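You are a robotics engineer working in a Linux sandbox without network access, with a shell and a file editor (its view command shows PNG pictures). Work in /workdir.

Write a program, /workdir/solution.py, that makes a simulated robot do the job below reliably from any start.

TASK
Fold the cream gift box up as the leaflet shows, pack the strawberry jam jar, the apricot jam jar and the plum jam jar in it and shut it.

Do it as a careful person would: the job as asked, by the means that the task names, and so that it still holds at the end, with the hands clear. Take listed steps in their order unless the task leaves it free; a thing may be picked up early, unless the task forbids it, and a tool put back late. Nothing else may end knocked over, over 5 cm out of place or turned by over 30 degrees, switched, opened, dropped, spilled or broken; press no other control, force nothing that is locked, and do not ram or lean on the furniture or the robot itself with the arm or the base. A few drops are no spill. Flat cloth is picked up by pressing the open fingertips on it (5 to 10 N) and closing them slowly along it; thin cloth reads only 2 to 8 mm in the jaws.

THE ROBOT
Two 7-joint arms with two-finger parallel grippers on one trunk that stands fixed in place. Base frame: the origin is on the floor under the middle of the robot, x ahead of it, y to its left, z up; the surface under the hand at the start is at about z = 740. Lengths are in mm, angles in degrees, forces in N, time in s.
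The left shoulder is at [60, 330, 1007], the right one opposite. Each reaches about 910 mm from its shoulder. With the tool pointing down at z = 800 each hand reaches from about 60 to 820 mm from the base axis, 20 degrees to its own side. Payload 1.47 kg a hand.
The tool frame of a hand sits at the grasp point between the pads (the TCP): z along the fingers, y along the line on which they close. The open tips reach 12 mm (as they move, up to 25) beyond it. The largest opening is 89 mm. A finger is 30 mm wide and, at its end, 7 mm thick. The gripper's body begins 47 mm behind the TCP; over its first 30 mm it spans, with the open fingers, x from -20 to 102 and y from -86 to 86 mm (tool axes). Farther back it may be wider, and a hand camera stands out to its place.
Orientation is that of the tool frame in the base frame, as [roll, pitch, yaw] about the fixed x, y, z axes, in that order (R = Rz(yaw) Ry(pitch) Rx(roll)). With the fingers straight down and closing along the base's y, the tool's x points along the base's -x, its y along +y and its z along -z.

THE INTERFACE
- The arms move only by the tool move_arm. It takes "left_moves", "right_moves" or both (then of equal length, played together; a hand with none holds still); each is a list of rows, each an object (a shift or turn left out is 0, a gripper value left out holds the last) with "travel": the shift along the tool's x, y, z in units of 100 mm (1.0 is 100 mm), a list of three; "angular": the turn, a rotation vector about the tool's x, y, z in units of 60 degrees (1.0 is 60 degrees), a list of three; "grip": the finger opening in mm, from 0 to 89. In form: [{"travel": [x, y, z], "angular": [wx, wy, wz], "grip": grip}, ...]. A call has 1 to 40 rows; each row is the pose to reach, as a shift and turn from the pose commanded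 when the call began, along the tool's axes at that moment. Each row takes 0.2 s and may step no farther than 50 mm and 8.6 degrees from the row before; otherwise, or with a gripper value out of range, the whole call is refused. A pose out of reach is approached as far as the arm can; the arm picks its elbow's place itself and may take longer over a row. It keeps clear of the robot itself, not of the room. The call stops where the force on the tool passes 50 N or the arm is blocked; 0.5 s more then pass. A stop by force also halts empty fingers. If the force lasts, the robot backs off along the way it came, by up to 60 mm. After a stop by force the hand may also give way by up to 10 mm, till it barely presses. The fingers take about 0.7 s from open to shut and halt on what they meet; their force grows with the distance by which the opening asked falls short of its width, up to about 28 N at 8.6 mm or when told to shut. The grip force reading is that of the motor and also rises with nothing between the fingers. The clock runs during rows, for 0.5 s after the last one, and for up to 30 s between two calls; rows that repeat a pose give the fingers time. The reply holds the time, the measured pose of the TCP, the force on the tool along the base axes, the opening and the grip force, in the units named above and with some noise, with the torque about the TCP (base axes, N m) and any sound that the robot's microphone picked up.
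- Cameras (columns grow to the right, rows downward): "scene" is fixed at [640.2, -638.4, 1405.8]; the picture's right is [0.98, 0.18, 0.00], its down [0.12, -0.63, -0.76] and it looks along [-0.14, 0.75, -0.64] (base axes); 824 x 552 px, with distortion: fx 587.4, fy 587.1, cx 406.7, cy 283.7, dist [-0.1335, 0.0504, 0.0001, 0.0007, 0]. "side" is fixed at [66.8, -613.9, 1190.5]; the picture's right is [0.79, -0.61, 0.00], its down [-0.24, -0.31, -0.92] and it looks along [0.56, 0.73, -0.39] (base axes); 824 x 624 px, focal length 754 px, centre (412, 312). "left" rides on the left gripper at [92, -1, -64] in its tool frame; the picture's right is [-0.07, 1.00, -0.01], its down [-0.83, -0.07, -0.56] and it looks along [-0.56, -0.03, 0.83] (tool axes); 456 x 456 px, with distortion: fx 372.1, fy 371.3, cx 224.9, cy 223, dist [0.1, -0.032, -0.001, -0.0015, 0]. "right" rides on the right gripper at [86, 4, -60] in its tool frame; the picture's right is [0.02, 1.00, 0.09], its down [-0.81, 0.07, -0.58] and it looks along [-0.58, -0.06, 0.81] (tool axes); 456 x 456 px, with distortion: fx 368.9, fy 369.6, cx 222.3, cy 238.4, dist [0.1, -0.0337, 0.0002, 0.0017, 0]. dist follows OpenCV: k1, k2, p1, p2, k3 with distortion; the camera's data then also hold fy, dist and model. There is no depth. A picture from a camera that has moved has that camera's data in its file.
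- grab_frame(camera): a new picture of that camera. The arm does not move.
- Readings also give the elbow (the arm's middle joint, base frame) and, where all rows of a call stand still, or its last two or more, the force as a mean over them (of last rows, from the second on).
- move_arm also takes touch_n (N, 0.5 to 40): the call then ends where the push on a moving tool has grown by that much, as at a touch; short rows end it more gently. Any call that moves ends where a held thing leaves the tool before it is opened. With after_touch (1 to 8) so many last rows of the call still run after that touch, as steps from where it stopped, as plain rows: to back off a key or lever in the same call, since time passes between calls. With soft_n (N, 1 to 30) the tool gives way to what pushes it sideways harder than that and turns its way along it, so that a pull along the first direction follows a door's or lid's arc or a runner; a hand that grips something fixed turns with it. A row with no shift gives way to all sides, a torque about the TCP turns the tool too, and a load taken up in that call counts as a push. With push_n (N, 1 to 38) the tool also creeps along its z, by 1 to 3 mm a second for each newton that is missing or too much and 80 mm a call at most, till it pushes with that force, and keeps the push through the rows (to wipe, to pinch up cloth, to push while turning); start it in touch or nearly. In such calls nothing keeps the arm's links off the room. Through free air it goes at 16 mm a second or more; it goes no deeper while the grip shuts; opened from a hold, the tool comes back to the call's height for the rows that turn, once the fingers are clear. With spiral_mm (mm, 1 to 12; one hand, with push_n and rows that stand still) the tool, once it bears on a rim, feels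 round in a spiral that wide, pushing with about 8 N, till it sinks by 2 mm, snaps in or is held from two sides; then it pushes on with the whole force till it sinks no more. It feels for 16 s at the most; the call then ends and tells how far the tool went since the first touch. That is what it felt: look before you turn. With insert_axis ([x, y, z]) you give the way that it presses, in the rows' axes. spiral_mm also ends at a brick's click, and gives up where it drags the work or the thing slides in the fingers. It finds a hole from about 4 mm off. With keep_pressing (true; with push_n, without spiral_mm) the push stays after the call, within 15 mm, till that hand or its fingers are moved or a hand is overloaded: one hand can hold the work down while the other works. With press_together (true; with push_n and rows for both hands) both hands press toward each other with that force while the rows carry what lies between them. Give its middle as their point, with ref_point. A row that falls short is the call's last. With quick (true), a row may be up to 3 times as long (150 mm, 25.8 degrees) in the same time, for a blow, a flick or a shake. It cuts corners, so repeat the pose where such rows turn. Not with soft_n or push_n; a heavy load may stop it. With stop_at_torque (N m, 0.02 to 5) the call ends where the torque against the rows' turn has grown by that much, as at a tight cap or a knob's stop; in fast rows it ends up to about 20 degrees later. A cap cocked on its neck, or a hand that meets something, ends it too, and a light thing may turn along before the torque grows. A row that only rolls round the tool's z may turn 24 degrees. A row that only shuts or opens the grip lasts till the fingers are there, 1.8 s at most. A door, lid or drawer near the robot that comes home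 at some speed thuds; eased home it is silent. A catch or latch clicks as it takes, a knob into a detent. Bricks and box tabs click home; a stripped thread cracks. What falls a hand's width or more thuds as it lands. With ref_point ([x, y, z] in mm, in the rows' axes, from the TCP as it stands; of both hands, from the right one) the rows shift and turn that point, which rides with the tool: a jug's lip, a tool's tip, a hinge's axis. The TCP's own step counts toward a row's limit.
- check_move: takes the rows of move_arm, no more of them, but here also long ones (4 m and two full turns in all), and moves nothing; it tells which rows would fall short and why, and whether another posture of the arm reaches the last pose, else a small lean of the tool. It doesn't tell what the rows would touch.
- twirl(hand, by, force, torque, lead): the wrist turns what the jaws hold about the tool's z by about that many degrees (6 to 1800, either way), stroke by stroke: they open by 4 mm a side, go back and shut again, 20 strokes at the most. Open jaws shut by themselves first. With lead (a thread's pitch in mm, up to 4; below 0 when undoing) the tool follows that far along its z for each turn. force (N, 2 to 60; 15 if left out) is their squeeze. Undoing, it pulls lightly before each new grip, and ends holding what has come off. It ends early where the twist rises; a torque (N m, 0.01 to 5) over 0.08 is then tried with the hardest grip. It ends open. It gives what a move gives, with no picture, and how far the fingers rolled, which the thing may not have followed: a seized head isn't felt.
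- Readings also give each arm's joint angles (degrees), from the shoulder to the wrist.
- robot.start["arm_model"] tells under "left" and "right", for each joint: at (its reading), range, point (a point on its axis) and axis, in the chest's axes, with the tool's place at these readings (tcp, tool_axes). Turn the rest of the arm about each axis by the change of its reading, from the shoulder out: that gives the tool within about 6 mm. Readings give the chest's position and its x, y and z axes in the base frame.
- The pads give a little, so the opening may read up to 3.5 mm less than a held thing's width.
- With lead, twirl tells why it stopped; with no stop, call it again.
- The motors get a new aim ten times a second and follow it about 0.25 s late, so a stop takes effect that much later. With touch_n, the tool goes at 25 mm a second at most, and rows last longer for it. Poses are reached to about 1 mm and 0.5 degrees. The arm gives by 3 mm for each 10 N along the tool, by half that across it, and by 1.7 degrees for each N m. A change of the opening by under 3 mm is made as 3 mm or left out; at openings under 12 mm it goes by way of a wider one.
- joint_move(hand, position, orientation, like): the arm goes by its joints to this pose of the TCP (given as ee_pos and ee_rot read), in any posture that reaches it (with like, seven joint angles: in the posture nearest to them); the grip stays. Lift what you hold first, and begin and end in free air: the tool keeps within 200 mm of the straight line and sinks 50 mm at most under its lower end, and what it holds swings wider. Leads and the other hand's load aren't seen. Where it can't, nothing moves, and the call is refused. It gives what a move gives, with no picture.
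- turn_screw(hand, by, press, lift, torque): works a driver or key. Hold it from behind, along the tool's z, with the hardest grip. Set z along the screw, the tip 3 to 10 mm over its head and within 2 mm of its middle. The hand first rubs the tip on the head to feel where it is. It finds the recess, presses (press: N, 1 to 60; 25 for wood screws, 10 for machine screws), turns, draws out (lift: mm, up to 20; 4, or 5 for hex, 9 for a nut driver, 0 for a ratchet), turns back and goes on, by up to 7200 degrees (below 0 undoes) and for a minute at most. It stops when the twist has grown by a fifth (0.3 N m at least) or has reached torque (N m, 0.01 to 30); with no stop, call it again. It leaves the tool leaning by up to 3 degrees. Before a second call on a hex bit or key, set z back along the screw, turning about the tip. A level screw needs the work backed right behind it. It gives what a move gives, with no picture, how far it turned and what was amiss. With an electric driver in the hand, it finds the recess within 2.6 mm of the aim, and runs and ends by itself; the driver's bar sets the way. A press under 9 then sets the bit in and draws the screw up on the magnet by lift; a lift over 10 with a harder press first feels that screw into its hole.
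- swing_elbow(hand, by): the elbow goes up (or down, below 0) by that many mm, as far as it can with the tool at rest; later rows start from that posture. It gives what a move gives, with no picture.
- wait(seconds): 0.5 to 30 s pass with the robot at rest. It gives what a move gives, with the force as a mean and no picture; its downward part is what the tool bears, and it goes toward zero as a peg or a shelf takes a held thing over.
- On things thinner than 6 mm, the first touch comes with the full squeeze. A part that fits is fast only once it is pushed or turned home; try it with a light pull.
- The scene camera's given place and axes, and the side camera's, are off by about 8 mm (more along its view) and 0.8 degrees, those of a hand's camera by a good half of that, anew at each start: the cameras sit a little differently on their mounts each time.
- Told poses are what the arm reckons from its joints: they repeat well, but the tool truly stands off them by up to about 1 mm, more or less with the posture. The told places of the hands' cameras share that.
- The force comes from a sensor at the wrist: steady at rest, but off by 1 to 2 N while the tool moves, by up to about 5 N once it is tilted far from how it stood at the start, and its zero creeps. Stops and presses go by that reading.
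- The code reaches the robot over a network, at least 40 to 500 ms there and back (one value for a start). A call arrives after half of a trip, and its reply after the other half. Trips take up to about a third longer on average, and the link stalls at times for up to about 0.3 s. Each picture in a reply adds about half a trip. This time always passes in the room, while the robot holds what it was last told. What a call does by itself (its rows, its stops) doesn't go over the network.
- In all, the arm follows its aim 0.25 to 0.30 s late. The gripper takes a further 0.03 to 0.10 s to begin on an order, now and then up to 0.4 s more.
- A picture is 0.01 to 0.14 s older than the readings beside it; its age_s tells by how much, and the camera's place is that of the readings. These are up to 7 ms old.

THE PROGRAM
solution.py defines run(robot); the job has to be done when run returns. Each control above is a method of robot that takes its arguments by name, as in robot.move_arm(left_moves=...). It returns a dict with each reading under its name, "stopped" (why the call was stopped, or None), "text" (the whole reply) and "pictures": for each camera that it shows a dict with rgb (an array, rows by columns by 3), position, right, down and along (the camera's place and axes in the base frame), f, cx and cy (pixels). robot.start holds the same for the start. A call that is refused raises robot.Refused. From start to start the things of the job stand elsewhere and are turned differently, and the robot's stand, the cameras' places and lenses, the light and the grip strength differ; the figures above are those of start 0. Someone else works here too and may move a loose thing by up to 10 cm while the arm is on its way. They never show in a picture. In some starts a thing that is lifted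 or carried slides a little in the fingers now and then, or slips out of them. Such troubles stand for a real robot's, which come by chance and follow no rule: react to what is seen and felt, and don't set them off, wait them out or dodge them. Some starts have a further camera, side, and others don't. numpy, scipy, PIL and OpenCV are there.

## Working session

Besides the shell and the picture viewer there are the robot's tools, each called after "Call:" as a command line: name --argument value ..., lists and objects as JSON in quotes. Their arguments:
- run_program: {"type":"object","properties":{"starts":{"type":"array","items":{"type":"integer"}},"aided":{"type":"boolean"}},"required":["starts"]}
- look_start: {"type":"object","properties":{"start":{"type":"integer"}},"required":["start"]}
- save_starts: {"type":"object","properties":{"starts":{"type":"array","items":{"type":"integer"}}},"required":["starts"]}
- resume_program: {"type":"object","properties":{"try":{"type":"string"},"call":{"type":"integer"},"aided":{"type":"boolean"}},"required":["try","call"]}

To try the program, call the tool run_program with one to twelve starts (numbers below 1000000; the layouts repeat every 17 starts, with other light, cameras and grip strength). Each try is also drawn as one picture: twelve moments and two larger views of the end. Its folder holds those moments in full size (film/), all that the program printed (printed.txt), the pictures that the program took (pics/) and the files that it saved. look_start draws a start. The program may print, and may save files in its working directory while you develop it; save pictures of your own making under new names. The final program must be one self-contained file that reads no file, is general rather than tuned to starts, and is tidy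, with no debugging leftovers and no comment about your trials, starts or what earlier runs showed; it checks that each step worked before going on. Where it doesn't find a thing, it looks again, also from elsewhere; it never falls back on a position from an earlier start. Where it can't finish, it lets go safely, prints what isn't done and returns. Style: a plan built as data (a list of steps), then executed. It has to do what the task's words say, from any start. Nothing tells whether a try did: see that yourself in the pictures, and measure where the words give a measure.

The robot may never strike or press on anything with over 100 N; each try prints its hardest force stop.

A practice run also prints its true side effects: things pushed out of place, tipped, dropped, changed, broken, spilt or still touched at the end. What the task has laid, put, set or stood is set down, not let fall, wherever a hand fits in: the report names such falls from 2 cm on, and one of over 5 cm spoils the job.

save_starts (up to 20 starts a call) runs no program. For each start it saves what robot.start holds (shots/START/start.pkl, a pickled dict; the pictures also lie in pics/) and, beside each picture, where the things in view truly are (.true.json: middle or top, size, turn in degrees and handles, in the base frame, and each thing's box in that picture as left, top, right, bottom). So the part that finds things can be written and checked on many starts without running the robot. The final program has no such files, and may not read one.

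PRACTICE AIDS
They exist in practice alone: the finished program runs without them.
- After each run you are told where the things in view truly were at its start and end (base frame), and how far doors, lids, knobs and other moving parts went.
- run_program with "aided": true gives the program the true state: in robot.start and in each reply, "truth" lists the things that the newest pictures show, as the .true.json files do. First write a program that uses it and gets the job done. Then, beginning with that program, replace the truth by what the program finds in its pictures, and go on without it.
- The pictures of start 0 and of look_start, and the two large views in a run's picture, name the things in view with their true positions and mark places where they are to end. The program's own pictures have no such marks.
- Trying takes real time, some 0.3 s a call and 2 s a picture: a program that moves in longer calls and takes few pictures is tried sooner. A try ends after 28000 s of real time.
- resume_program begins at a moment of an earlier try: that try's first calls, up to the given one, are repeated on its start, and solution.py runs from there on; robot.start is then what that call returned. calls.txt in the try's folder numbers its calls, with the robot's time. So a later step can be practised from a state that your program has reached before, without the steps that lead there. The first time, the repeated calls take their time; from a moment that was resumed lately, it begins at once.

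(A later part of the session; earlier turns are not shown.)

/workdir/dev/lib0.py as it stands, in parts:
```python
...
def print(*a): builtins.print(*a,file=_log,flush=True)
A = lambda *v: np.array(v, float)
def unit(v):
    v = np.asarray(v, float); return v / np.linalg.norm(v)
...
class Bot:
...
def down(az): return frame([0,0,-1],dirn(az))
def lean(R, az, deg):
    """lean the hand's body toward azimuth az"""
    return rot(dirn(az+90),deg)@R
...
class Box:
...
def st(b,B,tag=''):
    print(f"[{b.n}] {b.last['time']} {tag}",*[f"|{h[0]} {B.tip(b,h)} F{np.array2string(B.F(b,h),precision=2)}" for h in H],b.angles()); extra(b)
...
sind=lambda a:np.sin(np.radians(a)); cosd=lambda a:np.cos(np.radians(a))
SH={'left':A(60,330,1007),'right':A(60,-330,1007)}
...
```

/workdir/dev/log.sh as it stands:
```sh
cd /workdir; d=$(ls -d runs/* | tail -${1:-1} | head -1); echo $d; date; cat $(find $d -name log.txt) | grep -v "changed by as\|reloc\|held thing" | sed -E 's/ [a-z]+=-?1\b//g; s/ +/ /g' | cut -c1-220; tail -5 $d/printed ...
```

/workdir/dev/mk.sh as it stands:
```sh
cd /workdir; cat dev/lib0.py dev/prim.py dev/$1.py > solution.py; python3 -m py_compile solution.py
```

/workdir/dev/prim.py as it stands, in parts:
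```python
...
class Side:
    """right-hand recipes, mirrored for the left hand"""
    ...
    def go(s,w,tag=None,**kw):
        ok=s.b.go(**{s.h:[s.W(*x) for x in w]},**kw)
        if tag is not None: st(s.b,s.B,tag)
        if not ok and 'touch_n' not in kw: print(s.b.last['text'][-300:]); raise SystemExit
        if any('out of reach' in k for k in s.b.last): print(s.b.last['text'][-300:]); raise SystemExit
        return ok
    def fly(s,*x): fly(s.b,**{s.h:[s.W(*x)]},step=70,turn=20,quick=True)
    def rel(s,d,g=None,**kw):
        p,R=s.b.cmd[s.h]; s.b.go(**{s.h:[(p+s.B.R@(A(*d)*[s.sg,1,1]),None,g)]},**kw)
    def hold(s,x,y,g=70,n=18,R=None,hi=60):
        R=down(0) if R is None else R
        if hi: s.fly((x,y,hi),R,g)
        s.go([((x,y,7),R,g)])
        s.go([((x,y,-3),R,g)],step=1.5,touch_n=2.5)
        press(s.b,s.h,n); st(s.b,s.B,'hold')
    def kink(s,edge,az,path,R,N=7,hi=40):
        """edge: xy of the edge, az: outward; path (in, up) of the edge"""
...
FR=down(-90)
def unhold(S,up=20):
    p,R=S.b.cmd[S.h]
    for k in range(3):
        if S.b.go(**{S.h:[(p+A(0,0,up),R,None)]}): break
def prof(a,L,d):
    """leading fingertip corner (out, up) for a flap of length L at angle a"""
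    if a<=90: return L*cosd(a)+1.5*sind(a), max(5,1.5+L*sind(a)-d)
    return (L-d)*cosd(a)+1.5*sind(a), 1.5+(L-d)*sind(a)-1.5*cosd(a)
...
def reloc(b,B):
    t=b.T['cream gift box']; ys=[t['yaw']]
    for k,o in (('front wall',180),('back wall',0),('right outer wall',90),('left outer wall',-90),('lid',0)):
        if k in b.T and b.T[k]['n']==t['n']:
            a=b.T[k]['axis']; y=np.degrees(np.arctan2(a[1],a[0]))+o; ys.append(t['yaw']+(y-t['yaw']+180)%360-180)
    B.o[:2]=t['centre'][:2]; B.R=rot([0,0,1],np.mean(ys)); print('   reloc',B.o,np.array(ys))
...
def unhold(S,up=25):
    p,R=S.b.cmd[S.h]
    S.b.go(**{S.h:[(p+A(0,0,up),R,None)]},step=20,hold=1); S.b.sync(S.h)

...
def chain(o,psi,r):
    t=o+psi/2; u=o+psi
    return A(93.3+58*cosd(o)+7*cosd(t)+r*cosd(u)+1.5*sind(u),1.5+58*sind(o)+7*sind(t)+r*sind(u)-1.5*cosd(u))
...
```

```bash
cd /workdir && python3 - <<'EOF'
import re
s=open('dev/prim.py').read()
# drop superseded definitions
import ast
tree=ast.parse(s); last={}
for n in tree.body:
    if isinstance(n,ast.FunctionDef): last[n.name]=n
L=s.split('\n'); out=[]
for n in tree.body:
    if isinstance(n,ast.FunctionDef) and (last[n.name] is not n or n.name in('overfold_back','press_ears','pull_lid','push_front','fold_ear','lift_side','roll')): continue
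    seg='\n'.join(L[n.lineno-1:n.end_lineno])
    if not out or out[-1]!=seg: out.append(seg)
s='\n'.join(out)+'''
def crush(S,P,y):
    d=S.B.R.T@(SH[S.h]-S.B.o)*[S.sg,1,0]; d=unit(d)*4.5
    w=[(A(*P(a)[0])+(d-A(0,0,10))*t,*P(a)[1:]) for a,t in ((137,.2),(143,.6),(149,1))]
    S.go(w,step=4,hold=2,tag='crush')
def pull_lid(S):
    o=(16,0,0)
    P=lambda a:((0,56.5+prof(a,218,25)[0],prof(a,218,25)[1]),lean(FR,-90,np.interp(a,[30,70,90,110],[15,0,0,-15])),50,o)
    Q=lambda a,r=51:((0,56.5+r*cosd(a)+1.5*sind(a),1.5+r*sind(a)-1.5*cosd(a)),lean(FR,90,np.interp(a,[122,137],[25,10])),50,o)
    S.fly((0,255,165),lean(FR,-90,20),50,o)
    S.go([((0,268,85),lean(FR,-90,15),50,o)]+[P(a) for a in range(30,111,10)],step=40,tag=110)
    S.go([Q(118,130),Q(120,80),Q(122),Q(130)],step=20)
    crush(S,Q,1)
    S.go([Q(135),Q(125,55),Q(115,130),P(100),P(85),((0,72,235),FR,50,o)],hold=2,tag='rel')
def push_front(S,x=-50):
    o=(-16,0,0)
    d=lambda a:np.interp(a,[50,90,130],[22,12,8]); P=lambda a:((x,-56.5-prof(a,58,d(a))[0],prof(a,58,d(a))[1]),FR,0,o)
    S.fly((x,-120,90),FR,0,o)
    S.go([((x,-112,16),FR,0,o)]+[P(a) for a in range(40,131,10)],step=15,tag=130)
    crush(S,P,-1)
    S.go([P(a) for a in range(135,74,-15)]+[((x,-80,75),FR,0,o)],hold=2,tag='rel')
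def fold_ear(S,y,th=82,s=14):
    R=lean(FR,0,42)
    def P(x,v,dt,up=0):
        t=th+dt; return ((x,y*(56.5+s*cosd(t)-v*sind(t)),max(11,-3+s*sind(t)+v*cosd(t))+up),R,0)
    S.fly(*P(175,-34,0,25))
    S.go([P(160,-34,0),P(134,-32,0),P(132,-10,4),P(124,10,6),P(113,24,3),P(97,34,0),P(80,44,-3),P(64,36,-5),P(58,23,-7)],step=14,hold=1,tag='ear top')
    S.go([P(64,40,0),P(85,46,0),P(120,40,0),P(125,0,0,10),P(125,-40,0,20),P(80,-40,0,20),((80,y*72,31),R,0)],step=20,hold=1,tag='upright')
    S.go([P(80,-36,0,20),P(175,-34,0,25)],tag='ear rel')
def lift_side(S):
    g=24; o=(0,-g/2,0); Y=-2
    P=lambda x,z:((x,Y,z),lean(FR,0,40),g,o)
    S.fly(*P(226,40))
    AR=lambda a,r=104:P(93.3+r*cosd(a),1.5+r*sind(a))
    S.go([P(224,6.5),P(212,6.5),P(200,7)]+[AR(a) for a in range(10,101,10)],step=20,tag='lifted')
    S.go([AR(a) for a in (85,70,55)]+[AR(50,150)],step=30,tag='back')
def roll(S):
    g=56; Y=-4
    P=lambda x,z,g=g:((x,Y,z),FR,g,(0,g/2+5,0))
    AR=lambda a,r=102:P(93.3+r*cosd(a),1.5+r*sind(a),np.interp(a,[45,85],[16,g]))
    S.fly(*P(200,120,16))
    S.go([P(198,68,16)]+[AR(a) for a in range(42,93,10)]+[P(*chain(87,30,45))],step=20,tag='up')
    S.go([P(*chain(87,a,45)) for a in (45,60,75,90)],step=7,tag='over')
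    I=lambda xi,z,xo:(((xi+xo)/2,Y,z),FR,xo-xi)
    D=lambda a,xo:I(*chain(87,a,40),xo)
    S.go([D(100,104),D(110,102),D(120,99)],step=4,hold=1,tag='in 120')
    S.go([D(130,97),D(140,96)],step=4,hold=1,tag='in 140')
    S.go([D(150,96),D(160,96)],step=3,hold=1,tag='in 160')
    S.go([D(170,95.5),D(175,95)],step=2,hold=1,tag='in 175')
    S.go([((89.8,Y,19),FR,0)],step=2,hold=4,tag='squeeze'); print(S.b.last[S.h+'_grip_width'],S.b.last[S.h+'_grasp_force'])
    S.go([((89.8,Y,22),FR,40)]*4+[((89.8,Y,90),FR,40)],hold=1,tag='done')
def side(S,O):
    b,B=S.b,S.B
    reloc(b,B); O.hold(62,-8,50,n=20,hi=90)
    reloc(b,B); fold_ear(S,-1); fold_ear(S,1)
    S.rel((40,0,40)); reloc(b,B)
    S.kink((212,0),0,sidepath,down(0))
    reloc(b,B); lift_side(S); reloc(b,B); roll(S)
    unhold(O,90); O.rel((120,0,20))
'''
open('dev/prim.py','w').write(s)
EOF
cat > dev/e5.py <<'EOF'
def run(robot):
    b = Bot(robot); B=Box((449,-71.3,740),-92.3); R=Side(b,B,1); L=Side(b,B,-1)
    R.rel((20,0,130)); reloc(b,B)
    pull_lid(R)
    R.fly((0,-60,235),FR,0); reloc(b,B)
    push_front(R)
    R.fly((150,-90,100),FR,0)
    unhold(L,90)
    side(R,L); side(L,R)
EOF
dev/mk.sh e5
```

```text
(no output)
```

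Call:
resume_program --try "runs/024_start0" --call 36 --aided true

```text
start 0: the program ran to its end; ended at 195 s after 42 calls; force stops 1, the hardest at 56 N; side effects: jam box is still touched; jam box right side is still touched; jam box right inner is still touched; picture: runs/028_start0/film.png
truly, at the start (base frame, mm): cream gift box middle [449.0, -71.0, 742.0], turned -92.0 degrees; strawberry jam jar middle [682.0, 112.0, 760.0], turned -90.0 degrees; cream gift box inside top [453.0, -71.0, 743.0], turned -92.0 degrees; apricot jam jar middle [536.0, 233.0, 760.0], turned -123.0 degrees; plum jam jar middle [613.0, 230.0, 760.0], turned 74.0 degrees; cream gift box right outer wall middle [444.0, -194.0, 742.0], turned to -0.0 degrees (shut 90.0, open 0.0); cream gift box right wall top middle [443.0, -226.0, 742.0], turned to 0.0 degrees (shut 90.0, open 0.0); cream gift box right front ear middle [360.0, -183.0, 742.0], turned to -0.0 degrees (shut 90.0, open 0.0); cream gift box right back ear middle [528.0, -189.0, 742.0], turned to 0.0 degrees (shut 90.0, open 0.0); cream gift box front wall middle [364.0, -68.0, 742.0], turned to 0.0 degrees (shut 90.0, open 0.0); cream gift box back wall middle [534.0, -75.0, 742.0], turned to -0.0 degrees (shut 90.0, open 0.0); cream gift box right inner wall middle [441.0, -258.0, 742.0], turned to 0.0 degrees (shut 90.0, open 0.0); cream gift box right lid wing middle [615.0, -181.0, 742.0], turned to 0.0 degrees (shut 90.0, open 0.0); cream gift box lid middle [618.0, -78.0, 742.0], turned to -0.0 degrees (shut 90.0, open 0.0); cream gift box left outer wall middle [454.0, 51.0, 742.0], turned to -0.0 degrees (shut 90.0, open 0.0); cream gift box left front ear middle [369.0,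 47.0, 742.0], turned to -0.0 degrees (shut 90.0, open 0.0)
truly, at the end (base frame, mm): cream gift box middle [468.0, -65.0, 742.0], turned -83.0 degrees; strawberry jam jar middle [682.0, 112.0, 760.0], turned -90.0 degrees; cream gift box inside top [472.0, -64.0, 743.0], turned -83.0 degrees; apricot jam jar middle [536.0, 233.0, 760.0], turned -123.0 degrees; plum jam jar middle [613.0, 230.0, 760.0], turned 74.0 degrees; cream gift box right wall top middle [479.0, -156.0, 803.0], turned to 11.4 degrees (shut 90.0, open 0.0); cream gift box right inner wall middle [476.0, -133.0, 789.0], turned to 114.7 degrees (shut 90.0, open 0.0); cream gift box right outer wall middle [479.0, -157.0, 771.0], turned to 90.3 degrees (shut 90.0, open 0.0); cream gift box right front ear middle [437.0, -158.0, 776.0], turned to 90.6 degrees (shut 90.0, open 0.0); cream gift box right back ear middle [526.0, -148.0, 778.0], turned to 90.3 degrees (shut 90.0, open 0.0); cream gift box left outer wall middle [454.0, 57.0, 742.0], turned to 0.3 degrees (shut 90.0, open 0.0); cream gift box left front ear middle [390.0, 42.0, 768.0], turned to -0.4 degrees (shut 90.0, open 0.0); cream gift box front wall middle [403.0, -72.0, 769.0], turned to 71.9 degrees (shut 90.0, open 0.0); cream gift box left back ear middle [525.0, 58.0, 765.0], turned to -2.0 degrees (shut 90.0, open 0.0); cream gift box back wall middle [538.0, -56.0, 767.0], turned to 61.1 degrees (shut 90.0, open 0.0); cream gift box left wall top middle [450.0, 89.0, 742.0], turned to -0.1 degrees (shut 90.0, open 0.0)
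truly, parts that move: cream gift box right outer wall turns from 90 (shut) to 0 (open) degrees: -0 at the start, -7.8 to 95.7 on the way, 90.3 at the end; cream gift box right wall top turns from 90 (shut) to 0 (open) degrees: 0 at the start, 0 to 51.6 on the way, 11.4 at the end; cream gift box right front ear turns from 90 (shut) to 0 (open) degrees: -0 at the start, -6.4 to 168.5 on the way, 90.6 at the end; cream gift box right back ear turns from 90 (shut) to 0 (open) degrees: 0 at the start, -12.5 to 161.5 on the way, 90.3 at the end; cream gift box front wall turns from 90 (shut) to 0 (open) degrees: 0 at the start, 0 to 140.8 on the way, 71.9 at the end; cream gift box back wall turns from 90 (shut) to 0 (open) degrees: -0 at the start, -0 to 143.3 on the way, 61.1 at the end; cream gift box right inner wall turns from 90 (shut) to 0 (open) degrees: 0 at the start, 0 to 115 on the way, 114.7 at the end; cream gift box right lid wing turns from 90 (shut) to 0 (open) degrees: 0 at the start, 0 to 14.3 on the way, 14.3 at the end
```

```bash
cd /workdir; dev/log.sh
```

```text
runs/028_start0
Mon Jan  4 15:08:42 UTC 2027
[3] 90.9 110 |l [-194.6 1.3 2.6] F[-2.4 -5.1 29. ] |r [ 0.1 8.2 179.1] F[-0.03 0.8 1.7 ] bw=101 fw=42 l=12 tf=3 @447,-72,743/-93/1
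[5] 97.4 crush |l [-194.6 1.1 2.7] F[-2.88 -5.09 29.07] |r [ 1.2 33. 27.4] F[ 0.37 4.91 19.7 ] bw=143 fw=42 lbe=-12 l=2 rbe=-12 @447,-72,742/-93/0
[7] 102.0 rel |l [-194.5 1.4 2.7] F[-2.5 -5.27 29.35] |r [ 0.1 87.6 234.8] F[ 0.23 -0.36 0.34] bw=75 fw=42 lbe=-2 l=2 @447,-72,742/-93/0
[10] 110.0 130 |l [-193.5 2.8 2.1] F[-1.13 -3.46 28.7 ] |r [-49.1 -43.6 40.1] F[ 0.96 -5.06 0.5 ] bw=74 fw=118 lbe=-2 low=2 l=2 rfe=18 row=-8 @460,-73,745/-90/2
[11] 112.9 crush |l [-193.6 2.7 2.1] F[-1.06 -3.39 28.47] |r [-49.1 -30.3 28. ] F[ 4.8 -4.57 18.04] bw=74 fw=141 lbe=-2 lfe=-7 l=2 rfe=-6 @460,-73,742/-90/0
[12] 115.5 rel |l [-193.5 2.8 2.1] F[-0.97 -3.51 28.78] |r [-49.5 -95.9 75.1] F[ 0.55 -0.37 0.39] bw=74 fw=74 lbe=-2 l=2 rfe=5 @460,-73,742/-90/0
[18] 126.2 hold |l [-62.6 -7.2 3. ] F[-2.78 -2.16 19.79] |r [ 145.3 -109. 99.8] F[ 0.3 -0.22 0.16] bw=74 fw=74 lbe=-2 l=2 rfe=5 @458,-72,742/-90/0
[20] 136.3 ear top |l [-62.5 -7.5 2.9] F[-2.6 -1.7 19.2] |r [ 57.9 -39.3 16.6] F[0.7 1.1 0.2] bw=74 fw=66 lbe=-2 rbe=-2 rfe=168 @458,-72,742/-90/0
[21] 140.6 upright |l [-62.4 -6.1 3. ] F[-2.1 0.3 19.6] |r [ 79.7 -75. 30.5] F[ 2. -3.9 -1.2] bw=74 fw=83 lbe=-2 rfe=88 @460,-72,742/-89/0
[22] 142.2 ear rel |l [-62.4 -6.7 2.8] F[-2.7 -1.7 19.9] |r [175. -94.1 36.8] F[0.6 0.5 0.2] bw=74 fw=74 lbe=-2 rfe=88 @460,-72,742/-89/0
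 resync right 2.5061439643543437
[24] 150.1 ear top |l [-62.3 -6.7 2.8] F[-2.3 -1.6 19.8] |r [58.1 38.8 16.2] F[ 0.7 -1.2 0. ] bw=63 fw=74 lbe=-2 rbe=162 rfe=88 @460,-72,742/-89/0
[25] 154.4 upright |l [-64. -5.7 2.4] F[-4.4 -1.4 19.4] |r [79.7 73.2 30.9] F[0.7 0.2 0.2] bw=59 fw=74 lbe=-2 rbe=98 rfe=88 rlw=14 @468,-66,742/-83/0
[26] 156.0 ear rel |l [-64. -5.6 2.3] F[-5.6 -1.7 19.9] |r [174.1 92.7 35.6] F[ 0.4 -0.1 0.1] bw=59 fw=74 lbe=-2 rbe=86 rlw=14 @468,-66,742/-83/0
[31] 164.2 pre |l [-59.3 -8.9 2.3] F[-5.15 -1.02 19.7 ] |r [228.9 0.5 0.4] F[6.62 0.65 0.3 ] bw=59 fw=74 lbe=-2 rfe=88 @468,-66,742/-83/0
[32] 167.3 kinked |l [-59.3 -9. 2.3] F[-5.14 -0.92 19.7 ] |r [205.8 0.2 52.4] F[3.64 0.19 1.7 ] bw=59 fw=74 lbe=-2 rfe=88 riw=15 row=5 rwt=34 @468,-66,742/-84/0
[33] 169.0 free |l [-59.3 -9. 2.3] F[-5.26 -1.11 19.7 ] |r [239.8 0.5 51.7] F[-0.22 -0.18 0.2 ] bw=59 fw=74 lbe=-2 rwt=12 @468,-66,742/-84/0
[35] 174.8 lifted |l [-59.2 -9.2 2.3] F[-4.73 -0.89 19.4 ] |r [ 66.3 -1.4 111.7] F[1.14 0.28 0.5 ] bw=59 fw=74 lbe=-2 rbe=87 rfe=88 riw=8 row=86 rwt=25 @468,-66,742/-84/0
[36] 176.6 back |l [-59.2 -9.2 2.3] F[-5.23 -0.93 19.5 ] |r [181. -2. 124.2] F[ 0.31 0.07 -0.1 ] bw=59 fw=74 lbe=-2 riw=3 row=40 rwt=14 @468,-66,742/-84/0
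 ?? route right [ 6.9 -1.1 0. 132.7 -0. 48.4 -179.3] 0.04188945592605268
[38] 187.2 up |l [-59.1 -9.2 2.3] F[-4.54 -1.01 19.2 ] |r [108.1 -3.2 106.6] F[ 1.08 -0.22 0.2 ] bw=59 fw=74 lbe=-2 rbe=92 rfe=91 riw=7 row=90 rwt=22 @468,-66,742/-84/0
[39] 189.7 over |l [-59. -9.2 2.3] F[-4.74 -0.99 19.6 ] |r [78.3 -2.3 69.4] F[ 0.7 -0.08 3.2 ] bw=59 fw=74 lbe=-2 rbe=105 rfe=105 riw=27 row=94 rwt=52 @468,-66,742/-84/0
[40] 191.9 in 120 |l [-59. -9.3 2.4] F[-4.3 -0.63 18.8 ] |r [68.5 -2.3 52.9] F[-6.8 -5.09 15.2 ] bw=59 fw=72 lbe=-2 rbe=102 rfe=111 riw=84 row=96 rwt=18 @468,-66,742/-84/0
[41] 193.7 in 140 |l [-58.9 -9.4 2.3] F[-3.68 -0.5 19.5 ] |r [71.6 -2.1 50.2] F[ -0.51 -14.73 39.7 ] bw=60 fw=72 lbe=-2 rbe=98 rfe=104 riw=99 row=94 rwt=10 @468,-66,742/-84/0
 STOP stopped in row 4 (right hand): the force on the tool passed its limit 
[42] 195.2 in 160 |l [-59.4 -7.9 3.3] F[-0.85 0.5 3.9 ] |r [77.9 -1.7 46.4] F[ 3.18 -0.35 2.9 ] bw=61 fw=72 lbe=-2 rbe=90 rfe=91 riw=115 row=90 rwt=11 @468,-65,742/-83/0
 !! stops so far 1, the hardest at 56 N
on: [-0.3, -0.2, 1007.1]
chest axes: [[1.0, 0.0, 0.0001], [0.0, 1.0, 0.0001], [-0.0001, -0.0001, 1.0]]
stops so far: 1, the hardest at 56 N
stopped in row 4 (right hand): the force on the tool passed its limit at 56 N (the readings are from after the stop); the commanded pose is now the measured one
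78 195.2 s move_arm
```

```bash
cd /workdir && cat > dev/dedupe.py <<'EOF'
import ast
s=open('/workdir/dev/prim.py').read(); tree=ast.parse(s); last={n.name:n for n in tree.body if isinstance(n,ast.FunctionDef)}; L=s.split('\n')
open('/workdir/dev/prim.py','w').write('\n'.join('\n'.join(L[n.lineno-1:n.end_lineno]) for n in tree.body if not isinstance(n,ast.FunctionDef) or last[n.name] is n)+'\n')
EOF
python3 - <<'EOF'
s=open('/workdir/dev/prim.py').read()
s=s.replace("""    S.go([P(64,40,0),P(85,46,0),P(120,40,0),P(125,0,0,10),P(125,-40,0,20),P(80,-40,0,20),((80,y*72,31),R,0)],step=20,hold=1,tag='upright')
    S.go([P(80,-36,0,20),P(175,-34,0,25)],tag='ear rel')""","""    S.go([P(64,40,0),P(85,46,0),P(120,40,0),P(170,30,0,25)],step=25,tag='ear rel')""")
s+='''
def crush(S,w,n=33):
    S.go(w,step=4,tag='pre crush')
    p,R=S.b.cmd[S.h]; d=SH[S.h]-p; d[2]=0
    S.b.go(**{S.h:[(p+unit(d)*3,None,None)]},step=.8,hold=5,push_n=n); st(S.b,S.B,'crush')
def pull_lid(S):
    o=(16,0,0)
    P=lambda a:((0,56.5+prof(a,218,25)[0],prof(a,218,25)[1]),lean(FR,-90,np.interp(a,[30,70,90,110],[15,0,0,-15])),50,o)
    Q=lambda a,r=53:((0,56.5+r*cosd(a)+1.5*sind(a),1.5+r*sind(a)-1.5*cosd(a)),lean(FR,90,np.interp(a,[122,137],[25,18])),50,o)
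    S.fly((0,255,165),lean(FR,-90,20),50,o)
    S.go([((0,268,85),lean(FR,-90,15),50,o)]+[P(a) for a in range(30,111,10)],step=40,tag=110)
    S.go([Q(118,130),Q(120,80),Q(122),Q(130)],step=20)
    crush(S,[Q(138),Q(147)])
    S.go([Q(135),Q(125,55),Q(115,130),P(100),P(85),((0,72,235),FR,50,o)],hold=2,tag='rel')
def push_front(S,x=-50):
    o=(-16,0,0)
    d=lambda a:np.interp(a,[50,90,130],[22,10,4]); P=lambda a:((x,-56.5-prof(a,58,d(a))[0],prof(a,58,d(a))[1]),FR,0,o)
    S.fly((x,-120,90),FR,0,o)
    S.go([((x,-112,16),FR,0,o)]+[P(a) for a in range(40,131,10)],step=15,tag=130)
    crush(S,[((x,2,42),FR,0,o),((x,12,33),FR,0,o)])
    S.go([((x,2,42),FR,0,o)]+[P(a) for a in range(130,69,-15)]+[((x,-80,75),FR,0,o)],hold=2,tag='rel')
def press_ears(S):
    R=down(0); P=lambda y,z:((91,0,z),R,2*y-10)
    S.fly(*P(42,90))
    S.go([P(42,62)])
    S.go([P(41,57),P(33,54),P(26,50),P(24,48.5)],step=2,hold=1,tag='ears down')
    S.go([P(26,56),P(26,90)],step=15,hold=2,tag='ears free')
def roll(S):
    g=56; Y=-4
    P=lambda x,z,g=g:((x,Y,z),down(np.interp(x,[90,200],[-90,-115])),g,(0,g/2+5,0))
    AR=lambda a,r=102:P(93.3+r*cosd(a),1.5+r*sind(a),np.interp(a,[45,85],[16,g]))
    S.fly(*P(205,120,16))
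    S.go([P(205,68,16)]+[AR(a) for a in range(42,93,10)]+[P(*chain(87,30,45))],step=20,tag='up')
    S.go([P(*chain(85,a,45)) for a in (45,60,75,90)],step=7,tag='over')
    I=lambda xi,z,xo:(((xi+xo)/2,Y,z),FR,xo-xi)
    D=lambda a,xo:I(*chain(87,a,40),xo)
    for w,t in (([D(100,104),D(110,102),D(120,99)],120),([D(130,97),D(140,96)],140),([D(150,96),D(160,96)],160),([D(170,95.5),D(175,95)],175)):
        if not S.go(w,step=3,hold=1,tag=f'in {t}',touch_n=15): raise SystemExit
    S.go([((89.8,Y,19),FR,0)],step=2,hold=4,tag='squeeze'); print(S.b.last[S.h+'_grip_width'],S.b.last[S.h+'_grasp_force'])
    S.go([((89.8,Y,22),FR,40)]*4+[((89.8,Y,90),FR,40)],hold=1,tag='done')
def side(S,O):
    b,B=S.b,S.B
    reloc(b,B); O.hold(62,-8,50,n=20,hi=90)
    reloc(b,B); fold_ear(S,-1); fold_ear(S,1)
    S.rel((40,0,40)); reloc(b,B)
    S.kink((212,0),0,sidepath,down(0))
    reloc(b,B); press_ears(S); S.rel((140,0,0))
    reloc(b,B); lift_side(S); reloc(b,B); roll(S)
    unhold(O,90); O.rel((120,0,20))
'''
open('/workdir/dev/prim.py','w').write(s)
EOF
python3 dev/dedupe.py; dev/mk.sh e5
```

```text
(no output)
```

Call:
resume_program --try "runs/024_start0" --call 36 --aided true

```text
start 0: the program ran to its end; ended at 306 s after 90 calls; force stops 0; side effects: none; picture: runs/029_start0/film.png
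truly, at the start (base frame, mm): cream gift box middle [449.0, -71.0, 742.0], turned -92.0 degrees; strawberry jam jar middle [682.0, 112.0, 760.0], turned -90.0 degrees; cream gift box inside top [453.0, -71.0, 743.0], turned -92.0 degrees; apricot jam jar middle [536.0, 233.0, 760.0], turned -123.0 degrees; plum jam jar middle [613.0, 230.0, 760.0], turned 74.0 degrees; cream gift box right outer wall middle [444.0, -194.0, 742.0], turned to -0.0 degrees (shut 90.0, open 0.0); cream gift box right wall top middle [443.0, -226.0, 742.0], turned to 0.0 degrees (shut 90.0, open 0.0); cream gift box right front ear middle [360.0, -183.0, 742.0], turned to -0.0 degrees (shut 90.0, open 0.0); cream gift box right back ear middle [528.0, -189.0, 742.0], turned to 0.0 degrees (shut 90.0, open 0.0); cream gift box front wall middle [364.0, -68.0, 742.0], turned to 0.0 degrees (shut 90.0, open 0.0); cream gift box back wall middle [534.0, -75.0, 742.0], turned to -0.0 degrees (shut 90.0, open 0.0); cream gift box right inner wall middle [441.0, -258.0, 742.0], turned to 0.0 degrees (shut 90.0, open 0.0); cream gift box right lid wing middle [615.0, -181.0, 742.0], turned to 0.0 degrees (shut 90.0, open 0.0); cream gift box lid middle [618.0, -78.0, 742.0], turned to -0.0 degrees (shut 90.0, open 0.0); cream gift box left outer wall middle [454.0, 51.0, 742.0], turned to -0.0 degrees (shut 90.0, open 0.0); cream gift box left front ear middle [369.0, 47.0, 742.0], turned to -0.0 degrees (shut 90.0, open 0.0)
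truly, at the end (base frame, mm): cream gift box middle [478.0, -76.0, 742.0], turned -86.0 degrees; strawberry jam jar middle [682.0, 112.0, 760.0], turned -90.0 degrees; cream gift box inside top [482.0, -76.0, 743.0], turned -86.0 degrees; apricot jam jar middle [536.0, 233.0, 760.0], turned -123.0 degrees; plum jam jar middle [613.0, 230.0, 760.0], turned 74.0 degrees; cream gift box left inner wall middle [470.0, 29.0, 808.0], turned to 65.1 degrees (shut 90.0, open 0.0); cream gift box left wall top middle [468.0, 54.0, 790.0], turned to 33.7 degrees (shut 90.0, open 0.0); cream gift box left lid wing middle [546.0, 33.0, 854.0], turned to -0.0 degrees (shut 90.0, open 0.0); cream gift box left front ear middle [434.0, 12.0, 773.0], turned to 86.8 degrees (shut 90.0, open 0.0); cream gift box left back ear middle [508.0, 21.0, 773.0], turned to 79.0 degrees (shut 90.0, open 0.0); cream gift box left outer wall middle [469.0, 35.0, 764.0], turned to 51.2 degrees (shut 90.0, open 0.0); cream gift box right inner wall middle [487.0, -189.0, 807.0], turned to 63.6 degrees (shut 90.0, open 0.0); cream gift box right wall top middle [489.0, -211.0, 786.0], turned to 32.3 degrees (shut 90.0, open 0.0); cream gift box right lid wing middle [562.0, -173.0, 854.0], turned to 0.5 degrees (shut 90.0, open 0.0); cream gift box lid middle [554.0, -70.0, 853.0], turned to -0.6 degrees (shut 90.0, open 0.0); cream gift box right outer wall middle [487.0, -190.0, 762.0], turned to 45.0 degrees (shut 90.0, open 0.0)
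truly, parts that move: cream gift box right outer wall turns from 90 (shut) to 0 (open) degrees: -0 at the start, -0 to 92.1 on the way, 45 at the end; cream gift box right wall top turns from 90 (shut) to 0 (open) degrees: 0 at the start, 0 to 62.2 on the way, 32.3 at the end; cream gift box right front ear turns from 90 (shut) to 0 (open) degrees: -0 at the start, -41 to 170.6 on the way, 86.9 at the end; cream gift box right back ear turns from 90 (shut) to 0 (open) degrees: 0 at the start, -33.4 to 151.5 on the way, 78.2 at the end; cream gift box front wall turns from 90 (shut) to 0 (open) degrees: 0 at the start, 0 to 153.7 on the way, 79.1 at the end; cream gift box back wall turns from 90 (shut) to 0 (open) degrees: -0 at the start, -0 to 150.7 on the way, 80.3 at the end; cream gift box right inner wall turns from 90 (shut) to 0 (open) degrees: 0 at the start, 0 to 114 on the way, 63.6 at the end; cream gift box right lid wing turns from 90 (shut) to 0 (open) degrees: 0 at the start, 0 to 1.8 on the way, 0.5 at the end
```

```bash
cd /workdir; dev/log.sh
```

```text
runs/029_start0
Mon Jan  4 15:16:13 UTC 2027
[3] 90.9 110 |l [-194.6 1.3 2.6] F[-2.4 -5.1 29. ] |r [ 0.1 8.2 179.1] F[-0.03 0.8 1.7 ] bw=101 fw=42 l=12 tf=3 @447,-72,743/-93/1
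[5] 96.6 pre crush |l [-194.5 1.3 2.7] F[-2.6 -5.3 29.3] |r [ 0.3 32.6 29.4] F[0.41 5.02 6.2 ] bw=140 fw=42 lbe=-7 l=2 rbe=-7 @447,-72,742/-93/0
[6] 99.8 crush |l [-194.6 1.2 2.6] F[-2.45 -4.77 28.47] |r [ 0.4 26.9 21.2] F[ 2.52 2.12 31.3 ] bw=151 fw=42 lbe=-32 l=2 rbe=-33 @447,-72,742/-93/0
[8] 104.7 rel |l [-194.5 1.2 2.7] F[-2.41 -4.89 28.29] |r [ 0.2 87.6 235.1] F[ 0.4 -0.31 0.31] bw=84 fw=42 lbe=-15 l=2 @447,-72,742/-93/0
[11] 113.3 130 |l [-193.5 2.4 2.3] F[-1.44 -3.28 27.3 ] |r [-49.4 -40.1 43.6] F[ 0.22 -4.29 0.3 ] bw=83 fw=121 lbe=-15 l=2 rfe=14 @459,-73,746/-90/2
[12] 116.9 pre crush |l [-194.8 5.7 1.5] F[-1.32 0.33 27. ] |r [-50.2 -5.2 36.7] F[ 2.99 -7.76 7.9 ] bw=83 fw=143 lbe=-15 lfe=-12 l=2 rfe=-13 @473,-73,742/-87/0
[13] 119.6 crush |l [-194.8 5.6 1.5] F[-1.41 0.53 26.72] |r [-50.9 0.3 27.5] F[ 6.86 -6.54 28.88] bw=83 fw=154 lbe=-15 lfe=-39 l=2 rfe=-41 @473,-73,742/-87/0
[14] 122.3 rel |l [-194.8 5.8 1.5] F[-1.36 0.17 27.26] |r [ -47.7 -101.4 60.1] F[ 0.5 -0.37 0.58] bw=83 fw=86 lbe=-15 lfe=-20 l=2 rfe=-12 @473,-73,742/-87/0
 resync right 12.353995546705015
[20] 135.3 hold |l [-62. -6.9 2.8] F[-3.25 -2. 19.8 ] |r [ 138.6 -134.2 88.1] F[ 0.15 -0.27 0.28] bw=81 fw=81 lbe=-15 lfe=-20 l=2 rfe=-12 @471,-72,742/-87/0
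[22] 145.4 ear top |l [-61.9 -6.9 2.8] F[-3.13 -2.12 20. ] |r [ 59.1 -38. 16.3] F[ 0.66 1.06 -0.2 ] bw=81 fw=77 lbe=-15 lfe=-20 rbe=-5 rfe=171 @471,-72,742/-87/0
[23] 147.7 ear rel |l [-61.9 -6.9 2.8] F[-3.23 -2.11 20. ] |r [171.4 -29.6 40.5] F[ 0.19 -0.21 0.2 ] bw=81 fw=77 lbe=-15 lfe=-20 rbe=-5 rfe=89 @471,-72,742/-87/0
 resync right 1.9580167021613917
[25] 154.8 ear top |l [-62.6 -6. 2.6] F[-4.3 -1.55 19.9 ] |r [62.3 40. 19.5] F[7.33 0.37 2.9 ] bw=76 fw=77 lbe=-15 lfe=-20 rbe=152 rfe=89 rlw=2 @476,-69,742/-83/0
[26] 157.8 ear rel |l [-62.6 -5.9 2.6] F[-3.89 -1.47 19.7 ] |r [169. 28.4 40.4] F[0.31 0.18 0.2 ] bw=78 fw=76 lbe=-15 lfe=-20 rbe=78 rfe=70 @476,-69,742/-84/0
[31] 166.9 pre |l [-60.3 -8.1 2.6] F[-4.05 -1.16 19.7 ] |r [229.6 0.3 0.5] F[ 6.32 -0.19 0.5 ] bw=78 fw=76 lbe=-15 lfe=-20 @476,-70,742/-84/0
[32] 169.9 kinked |l [-60.3 -8.1 2.6] F[-4.04 -1.06 19.6 ] |r [206.1 -0.1 52.2] F[ 3.59 -1.2 1.7 ] bw=78 fw=76 lbe=-15 lfe=-20 rbe=78 rfe=70 riw=15 row=4 rwt=35 @476,-70,742/-84/0
[33] 171.6 free |l [-60.3 -8.1 2.6] F[-3.92 -0.88 19.5 ] |r [240.4 -0.1 51.8] F[ 0.07 -0.31 0.4 ] bw=78 fw=76 lbe=-15 lfe=-20 l=2 rwt=13 @476,-70,742/-84/0
[36] 178.3 ears down |l [-61.2 -8.2 2.8] F[-4.1 -1.56 20. ] |r [90.3 3.1 53.4] F[-0.08 -0.7 9.3 ] bw=84 fw=78 lbe=-15 lfe=-20 rbe=80 rfe=71 rwt=13 @476,-70,742/-84/0
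[37] 180.3 ears free |l [-61.2 -8. 2.6] F[-3.8 -1.12 19.47] |r [90.9 -0.3 89.4] F[ 0.28 -0.32 0.37] bw=83 fw=75 lbe=-15 lfe=-20 rbe=78 rfe=70 @476,-70,742/-84/0
[40] 188.5 lifted |l [-61.2 -8. 2.6] F[-3.63 -1.01 19.3 ] |r [ 66. -3.3 111.2] F[1.24 0.27 1.1 ] bw=79 fw=75 lbe=-15 lfe=-20 rfe=88 riw=7 row=86 rwt=26 @476,-70,742/-84/0
[41] 191.2 back |l [-61.2 -8. 2.6] F[-3.74 -1.1 19.6 ] |r [180.5 -2.1 123.6] F[0.51 0.04 0.1 ] bw=79 fw=75 lbe=-15 lfe=-20 rwt=15 @476,-70,742/-84/0
[43] 200.0 up |l [-61.1 -8. 2.6] F[-3.53 -1.02 19.4 ] |r [108.9 -4.3 106.3] F[0.61 0.03 0.4 ] bw=77 fw=75 lbe=-15 lfe=-20 rfe=90 riw=6 row=90 rwt=23 @476,-70,742/-84/0
[44] 202.5 over |l [-61.1 -8. 2.6] F[-3.53 -1.02 19.4 ] |r [82.5 -4.9 70.3] F[0.66 0.53 2.8 ] bw=77 fw=76 lbe=-15 lfe=-20 rbe=97 rfe=99 riw=18 row=91 rwt=62 @476,-70,742/-84/0
[45] 205.6 in 120 |l [-61. -8. 2.6] F[-3.32 -0.94 19.3 ] |r [77.4 -4.4 46.8] F[-0.13 -0.29 3.9 ] bw=78 fw=76 lbe=-15 lfe=-20 rbe=99 rfe=100 riw=62 row=92 rwt=56 @476,-70,742/-84/0
[46] 207.6 in 140 |l [-61. -8. 2.6] F[-3.43 -1.03 19.4 ] |r [78. -3.6 35.7] F[-1.13 -0.18 4.3 ] bw=78 fw=76 lbe=-15 lfe=-20 rbe=96 rfe=96 riw=88 row=92 rwt=49 @476,-70,742/-84/0
[47] 209.5 in 160 |l [-61. -8.1 2.6] F[-3.19 -0.66 18.9 ] |r [82.2 -3.6 31.1] F[-1.43 -4.77 14.8 ] bw=78 fw=76 lbe=-15 lfe=-20 rbe=89 rfe=89 riw=104 row=89 rwt=46 @476,-70,742/-84/0
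[48] 211.1 in 175 |l [-61. -8.2 2.7] F[-2.98 -0.58 18.7 ] |r [84. -3.4 29.2] F[-5.09 -6.99 18. ] bw=78 fw=77 lbe=-15 lfe=-20 rbe=89 rfe=89 riw=112 row=89 rwt=44 @477,-70,742/-84/0
[49] 213.2 squeeze |l [-61. -8. 2.6] F[-2.81 -0.34 18.59] |r [85.1 -3.3 27.6] F[-4.56 -8.03 20.78] bw=79 fw=78 lbe=-15 lfe=-20 rbe=89 rfe=89 riw=114 row=90 rwt=47 @477,-70,742/-84/0
20.0 23.0
[50] 215.4 done |l [-60.8 -7.9 2.7] F[-2.77 -0.5 19.2 ] |r [90.8 -5. 89. ] F[ 0.07 -0.31 0.1 ] bw=79 fw=78 lbe=-15 lfe=-20 rbe=78 rfe=87 riw=64 row=52 rwt=32 @476,-70,742/-84/0
 resync right 2.199733215864167
[57] 229.7 hold |l [-181.2 -9. 112.8] F[ 0.17 -0.01 0.3 ] |r [61.9 -7. 2.9] F[ 2.64 -3.53 19.64] bw=77 fw=78 rbe=78 rfe=87 riw=77 row=45 rwt=37 @475,-71,742/-84/0
[59] 236.6 ear top |l [-58.5 -37.5 17.2] F[0.21 2.79 1.7 ] |r [64.2 -3.8 2.3] F[ 7.04 -1.88 21.1 ] bw=77 fw=64 lbe=-15 lfe=172 rbe=78 rfe=87 riw=78 row=45 rwt=37 @480,-76,742/-84/0
[60] 238.9 ear rel |l [-171. -29.7 40.3] F[ 1.9 -0.11 1.6 ] |r [64.2 -3.7 2.3] F[ 7.07 -1.58 20.6 ] bw=77 fw=68 lfe=90 rbe=78 rfe=87 riw=78 row=45 rwt=37 @480,-76,742/-84/0
[62] 245.2 ear top |l [-58. 37.2 16.5] F[ 1.6 -0.98 1.6 ] |r [64.2 -3.5 2.3] F[ 6.44 -1.81 20.8 ] bw=73 fw=68 lbe=152 lfe=90 rbe=78 rfe=87 riw=78 row=44 rwt=38 @482,-76,742/-85/0
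[63] 247.4 ear rel |l [-170.4 27.9 40.6] F[ 2. -0.12 1.4 ] |r [64.1 -3.5 2.2] F[ 6.85 -1.76 21. ] bw=73 fw=68 lbe=79 rbe=78 rfe=87 riw=78 row=45 rwt=38 @482,-76,742/-85/0
[68] 255.6 pre |l [-228.9 0.1 0.2] F[-6.22 1.16 2.1 ] |r [58.5 -8.7 2.3] F[ 6.21 -1.26 19.2 ] bw=73 fw=68 rbe=78 rfe=87 riw=78 row=45 rwt=38 @482,-76,742/-85/0
[69] 258.7 kinked |l [-205.9 -0.3 52.3] F[-3.53 -0.19 1.9 ] |r [58.5 -8.7 2.3] F[ 6.22 -1.16 19.2 ] bw=73 fw=68 lbe=79 liw=16 low=2 lwt=36 rbe=78 rfe=87 riw=78 row=45 rwt=38 @481,-76,742/-85/0
[70] 260.4 free |l [-239.8 -0.8 52. ] F[0.41 0.06 0. ] |r [58.4 -8.7 2.3] F[ 6.42 -1.18 19.1 ] bw=73 fw=68 lwt=12 rbe=78 rfe=87 riw=78 row=45 rwt=38 @481,-76,742/-85/0
[73] 266.3 ears down |l [-88.9 1.2 53.5] F[ 0.59 -0.15 7.9 ] |r [57.8 -5.7 3. ] F[ 4.46 2.71 20.2 ] bw=81 fw=83 lbe=78 lfe=92 rbe=78 rfe=87 riw=77 row=44 rwt=38 @481,-76,742/-85/0
[74] 268.4 ears free |l [-90.5 -0.4 90.3] F[ 0.11 -0.23 0.24] |r [57.9 -6.8 2.7] F[ 4.74 0.19 19.96] bw=80 fw=79 lbe=76 lfe=89 rbe=78 rfe=87 riw=77 row=44 rwt=38 @481,-76,742/-85/0
[77] 275.7 lifted |l [-65.6 -2.6 111.6] F[1.1 0. 2. ] |r [57.7 -6.9 2.7] F[ 4.46 0.5 19.2 ] bw=77 fw=79 liw=9 low=85 lwt=26 rbe=78 rfe=87 riw=77 row=44 rwt=38 @481,-76,742/-85/0
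[78] 277.7 back |l [-180.9 -2.5 123.9] F[ 2.1 -0.09 1.3 ] |r [57.7 -6.9 2.7] F[ 4.83 0.07 20. ] bw=77 fw=79 liw=3 lwt=15 rbe=78 rfe=87 riw=77 row=44 rwt=38 @481,-76,742/-85/0
[80] 285.4 up |l [-108.7 -4. 107.5] F[-0.69 0.16 0.1 ] |r [57.6 -6.9 2.7] F[ 4.25 0.32 19.4 ] bw=76 fw=79 liw=7 low=90 lwt=22 rbe=78 rfe=87 riw=77 row=45 rwt=38 @481,-76,742/-85/0
[81] 287.9 over |l [-82. -4.5 70.7] F[0.02 0.2 2.5 ] |r [57.6 -6.9 2.7] F[ 4.35 0.31 19.1 ] fw=79 lbe=96 lfe=94 liw=18 low=90 lwt=62 rbe=78 rfe=87 riw=77 row=45 rwt=38 @481,-76,742/-85/0
[82] 290.9 in 120 |l [-76.1 -4.3 47.6] F[-0.19 0.12 3.6 ] |r [57.5 -6.8 2.7] F[ 4.34 0.21 19.5 ] fw=79 lbe=98 lfe=96 liw=52 low=91 lwt=63 rbe=78 rfe=87 riw=77 row=45 rwt=38 @481,-76,742/-85/0
[83] 293.0 in 140 |l [-77.3 -4.2 36.1] F[0.82 0.23 3.7 ] |r [57.5 -6.8 2.7] F[ 4.26 0.52 19.9 ] fw=79 lbe=96 lfe=96 liw=78 low=91 lwt=58 rbe=78 rfe=87 riw=77 row=45 rwt=38 @481,-76,742/-85/0
[84] 294.8 in 160 |l [-82.7 -4.1 30.6] F[-1.1 -2.21 10.2 ] |r [57.5 -6.8 2.7] F[ 4.22 0.02 19.4 ] fw=79 lbe=91 lfe=91 liw=100 low=90 lwt=53 rbe=78 rfe=87 riw=77 row=45 rwt=38 @481,-76,742/-85/0
[85] 297.0 in 175 |l [-85.8 -3.9 27.3] F[ 0.35 -2.84 12. ] |r [57.5 -6.7 2.7] F[ 4.16 0.53 19.3 ] fw=79 lbe=89 lfe=89 liw=111 low=89 lwt=52 rbe=78 rfe=87 riw=77 row=45 rwt=38 @481,-76,742/-85/0
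[86] 299.1 squeeze |l [-88.6 -3.8 25.5] F[-1.12 -3.67 13.61] |r [57.5 -6.6 2.8] F[ 4.14 1.05 19.26] fw=80 lbe=90 lfe=90 liw=120 low=90 lwt=53 rbe=78 rfe=87 riw=77 row=45 rwt=38 @481,-76,742/-85/0
12.7 17.8
[87] 301.3 done |l [-89.8 -4.3 90.1] F[-0.1 0.01 0.1 ] |r [57.4 -6.8 2.7] F[ 4.23 0.12 19.8 ] bw=80 fw=79 lfe=87 liw=65 lwt=34 rbe=78 rfe=87 riw=77 row=45 rwt=38 @481,-76,742/-85/0
126 305.8 s move_arm
```

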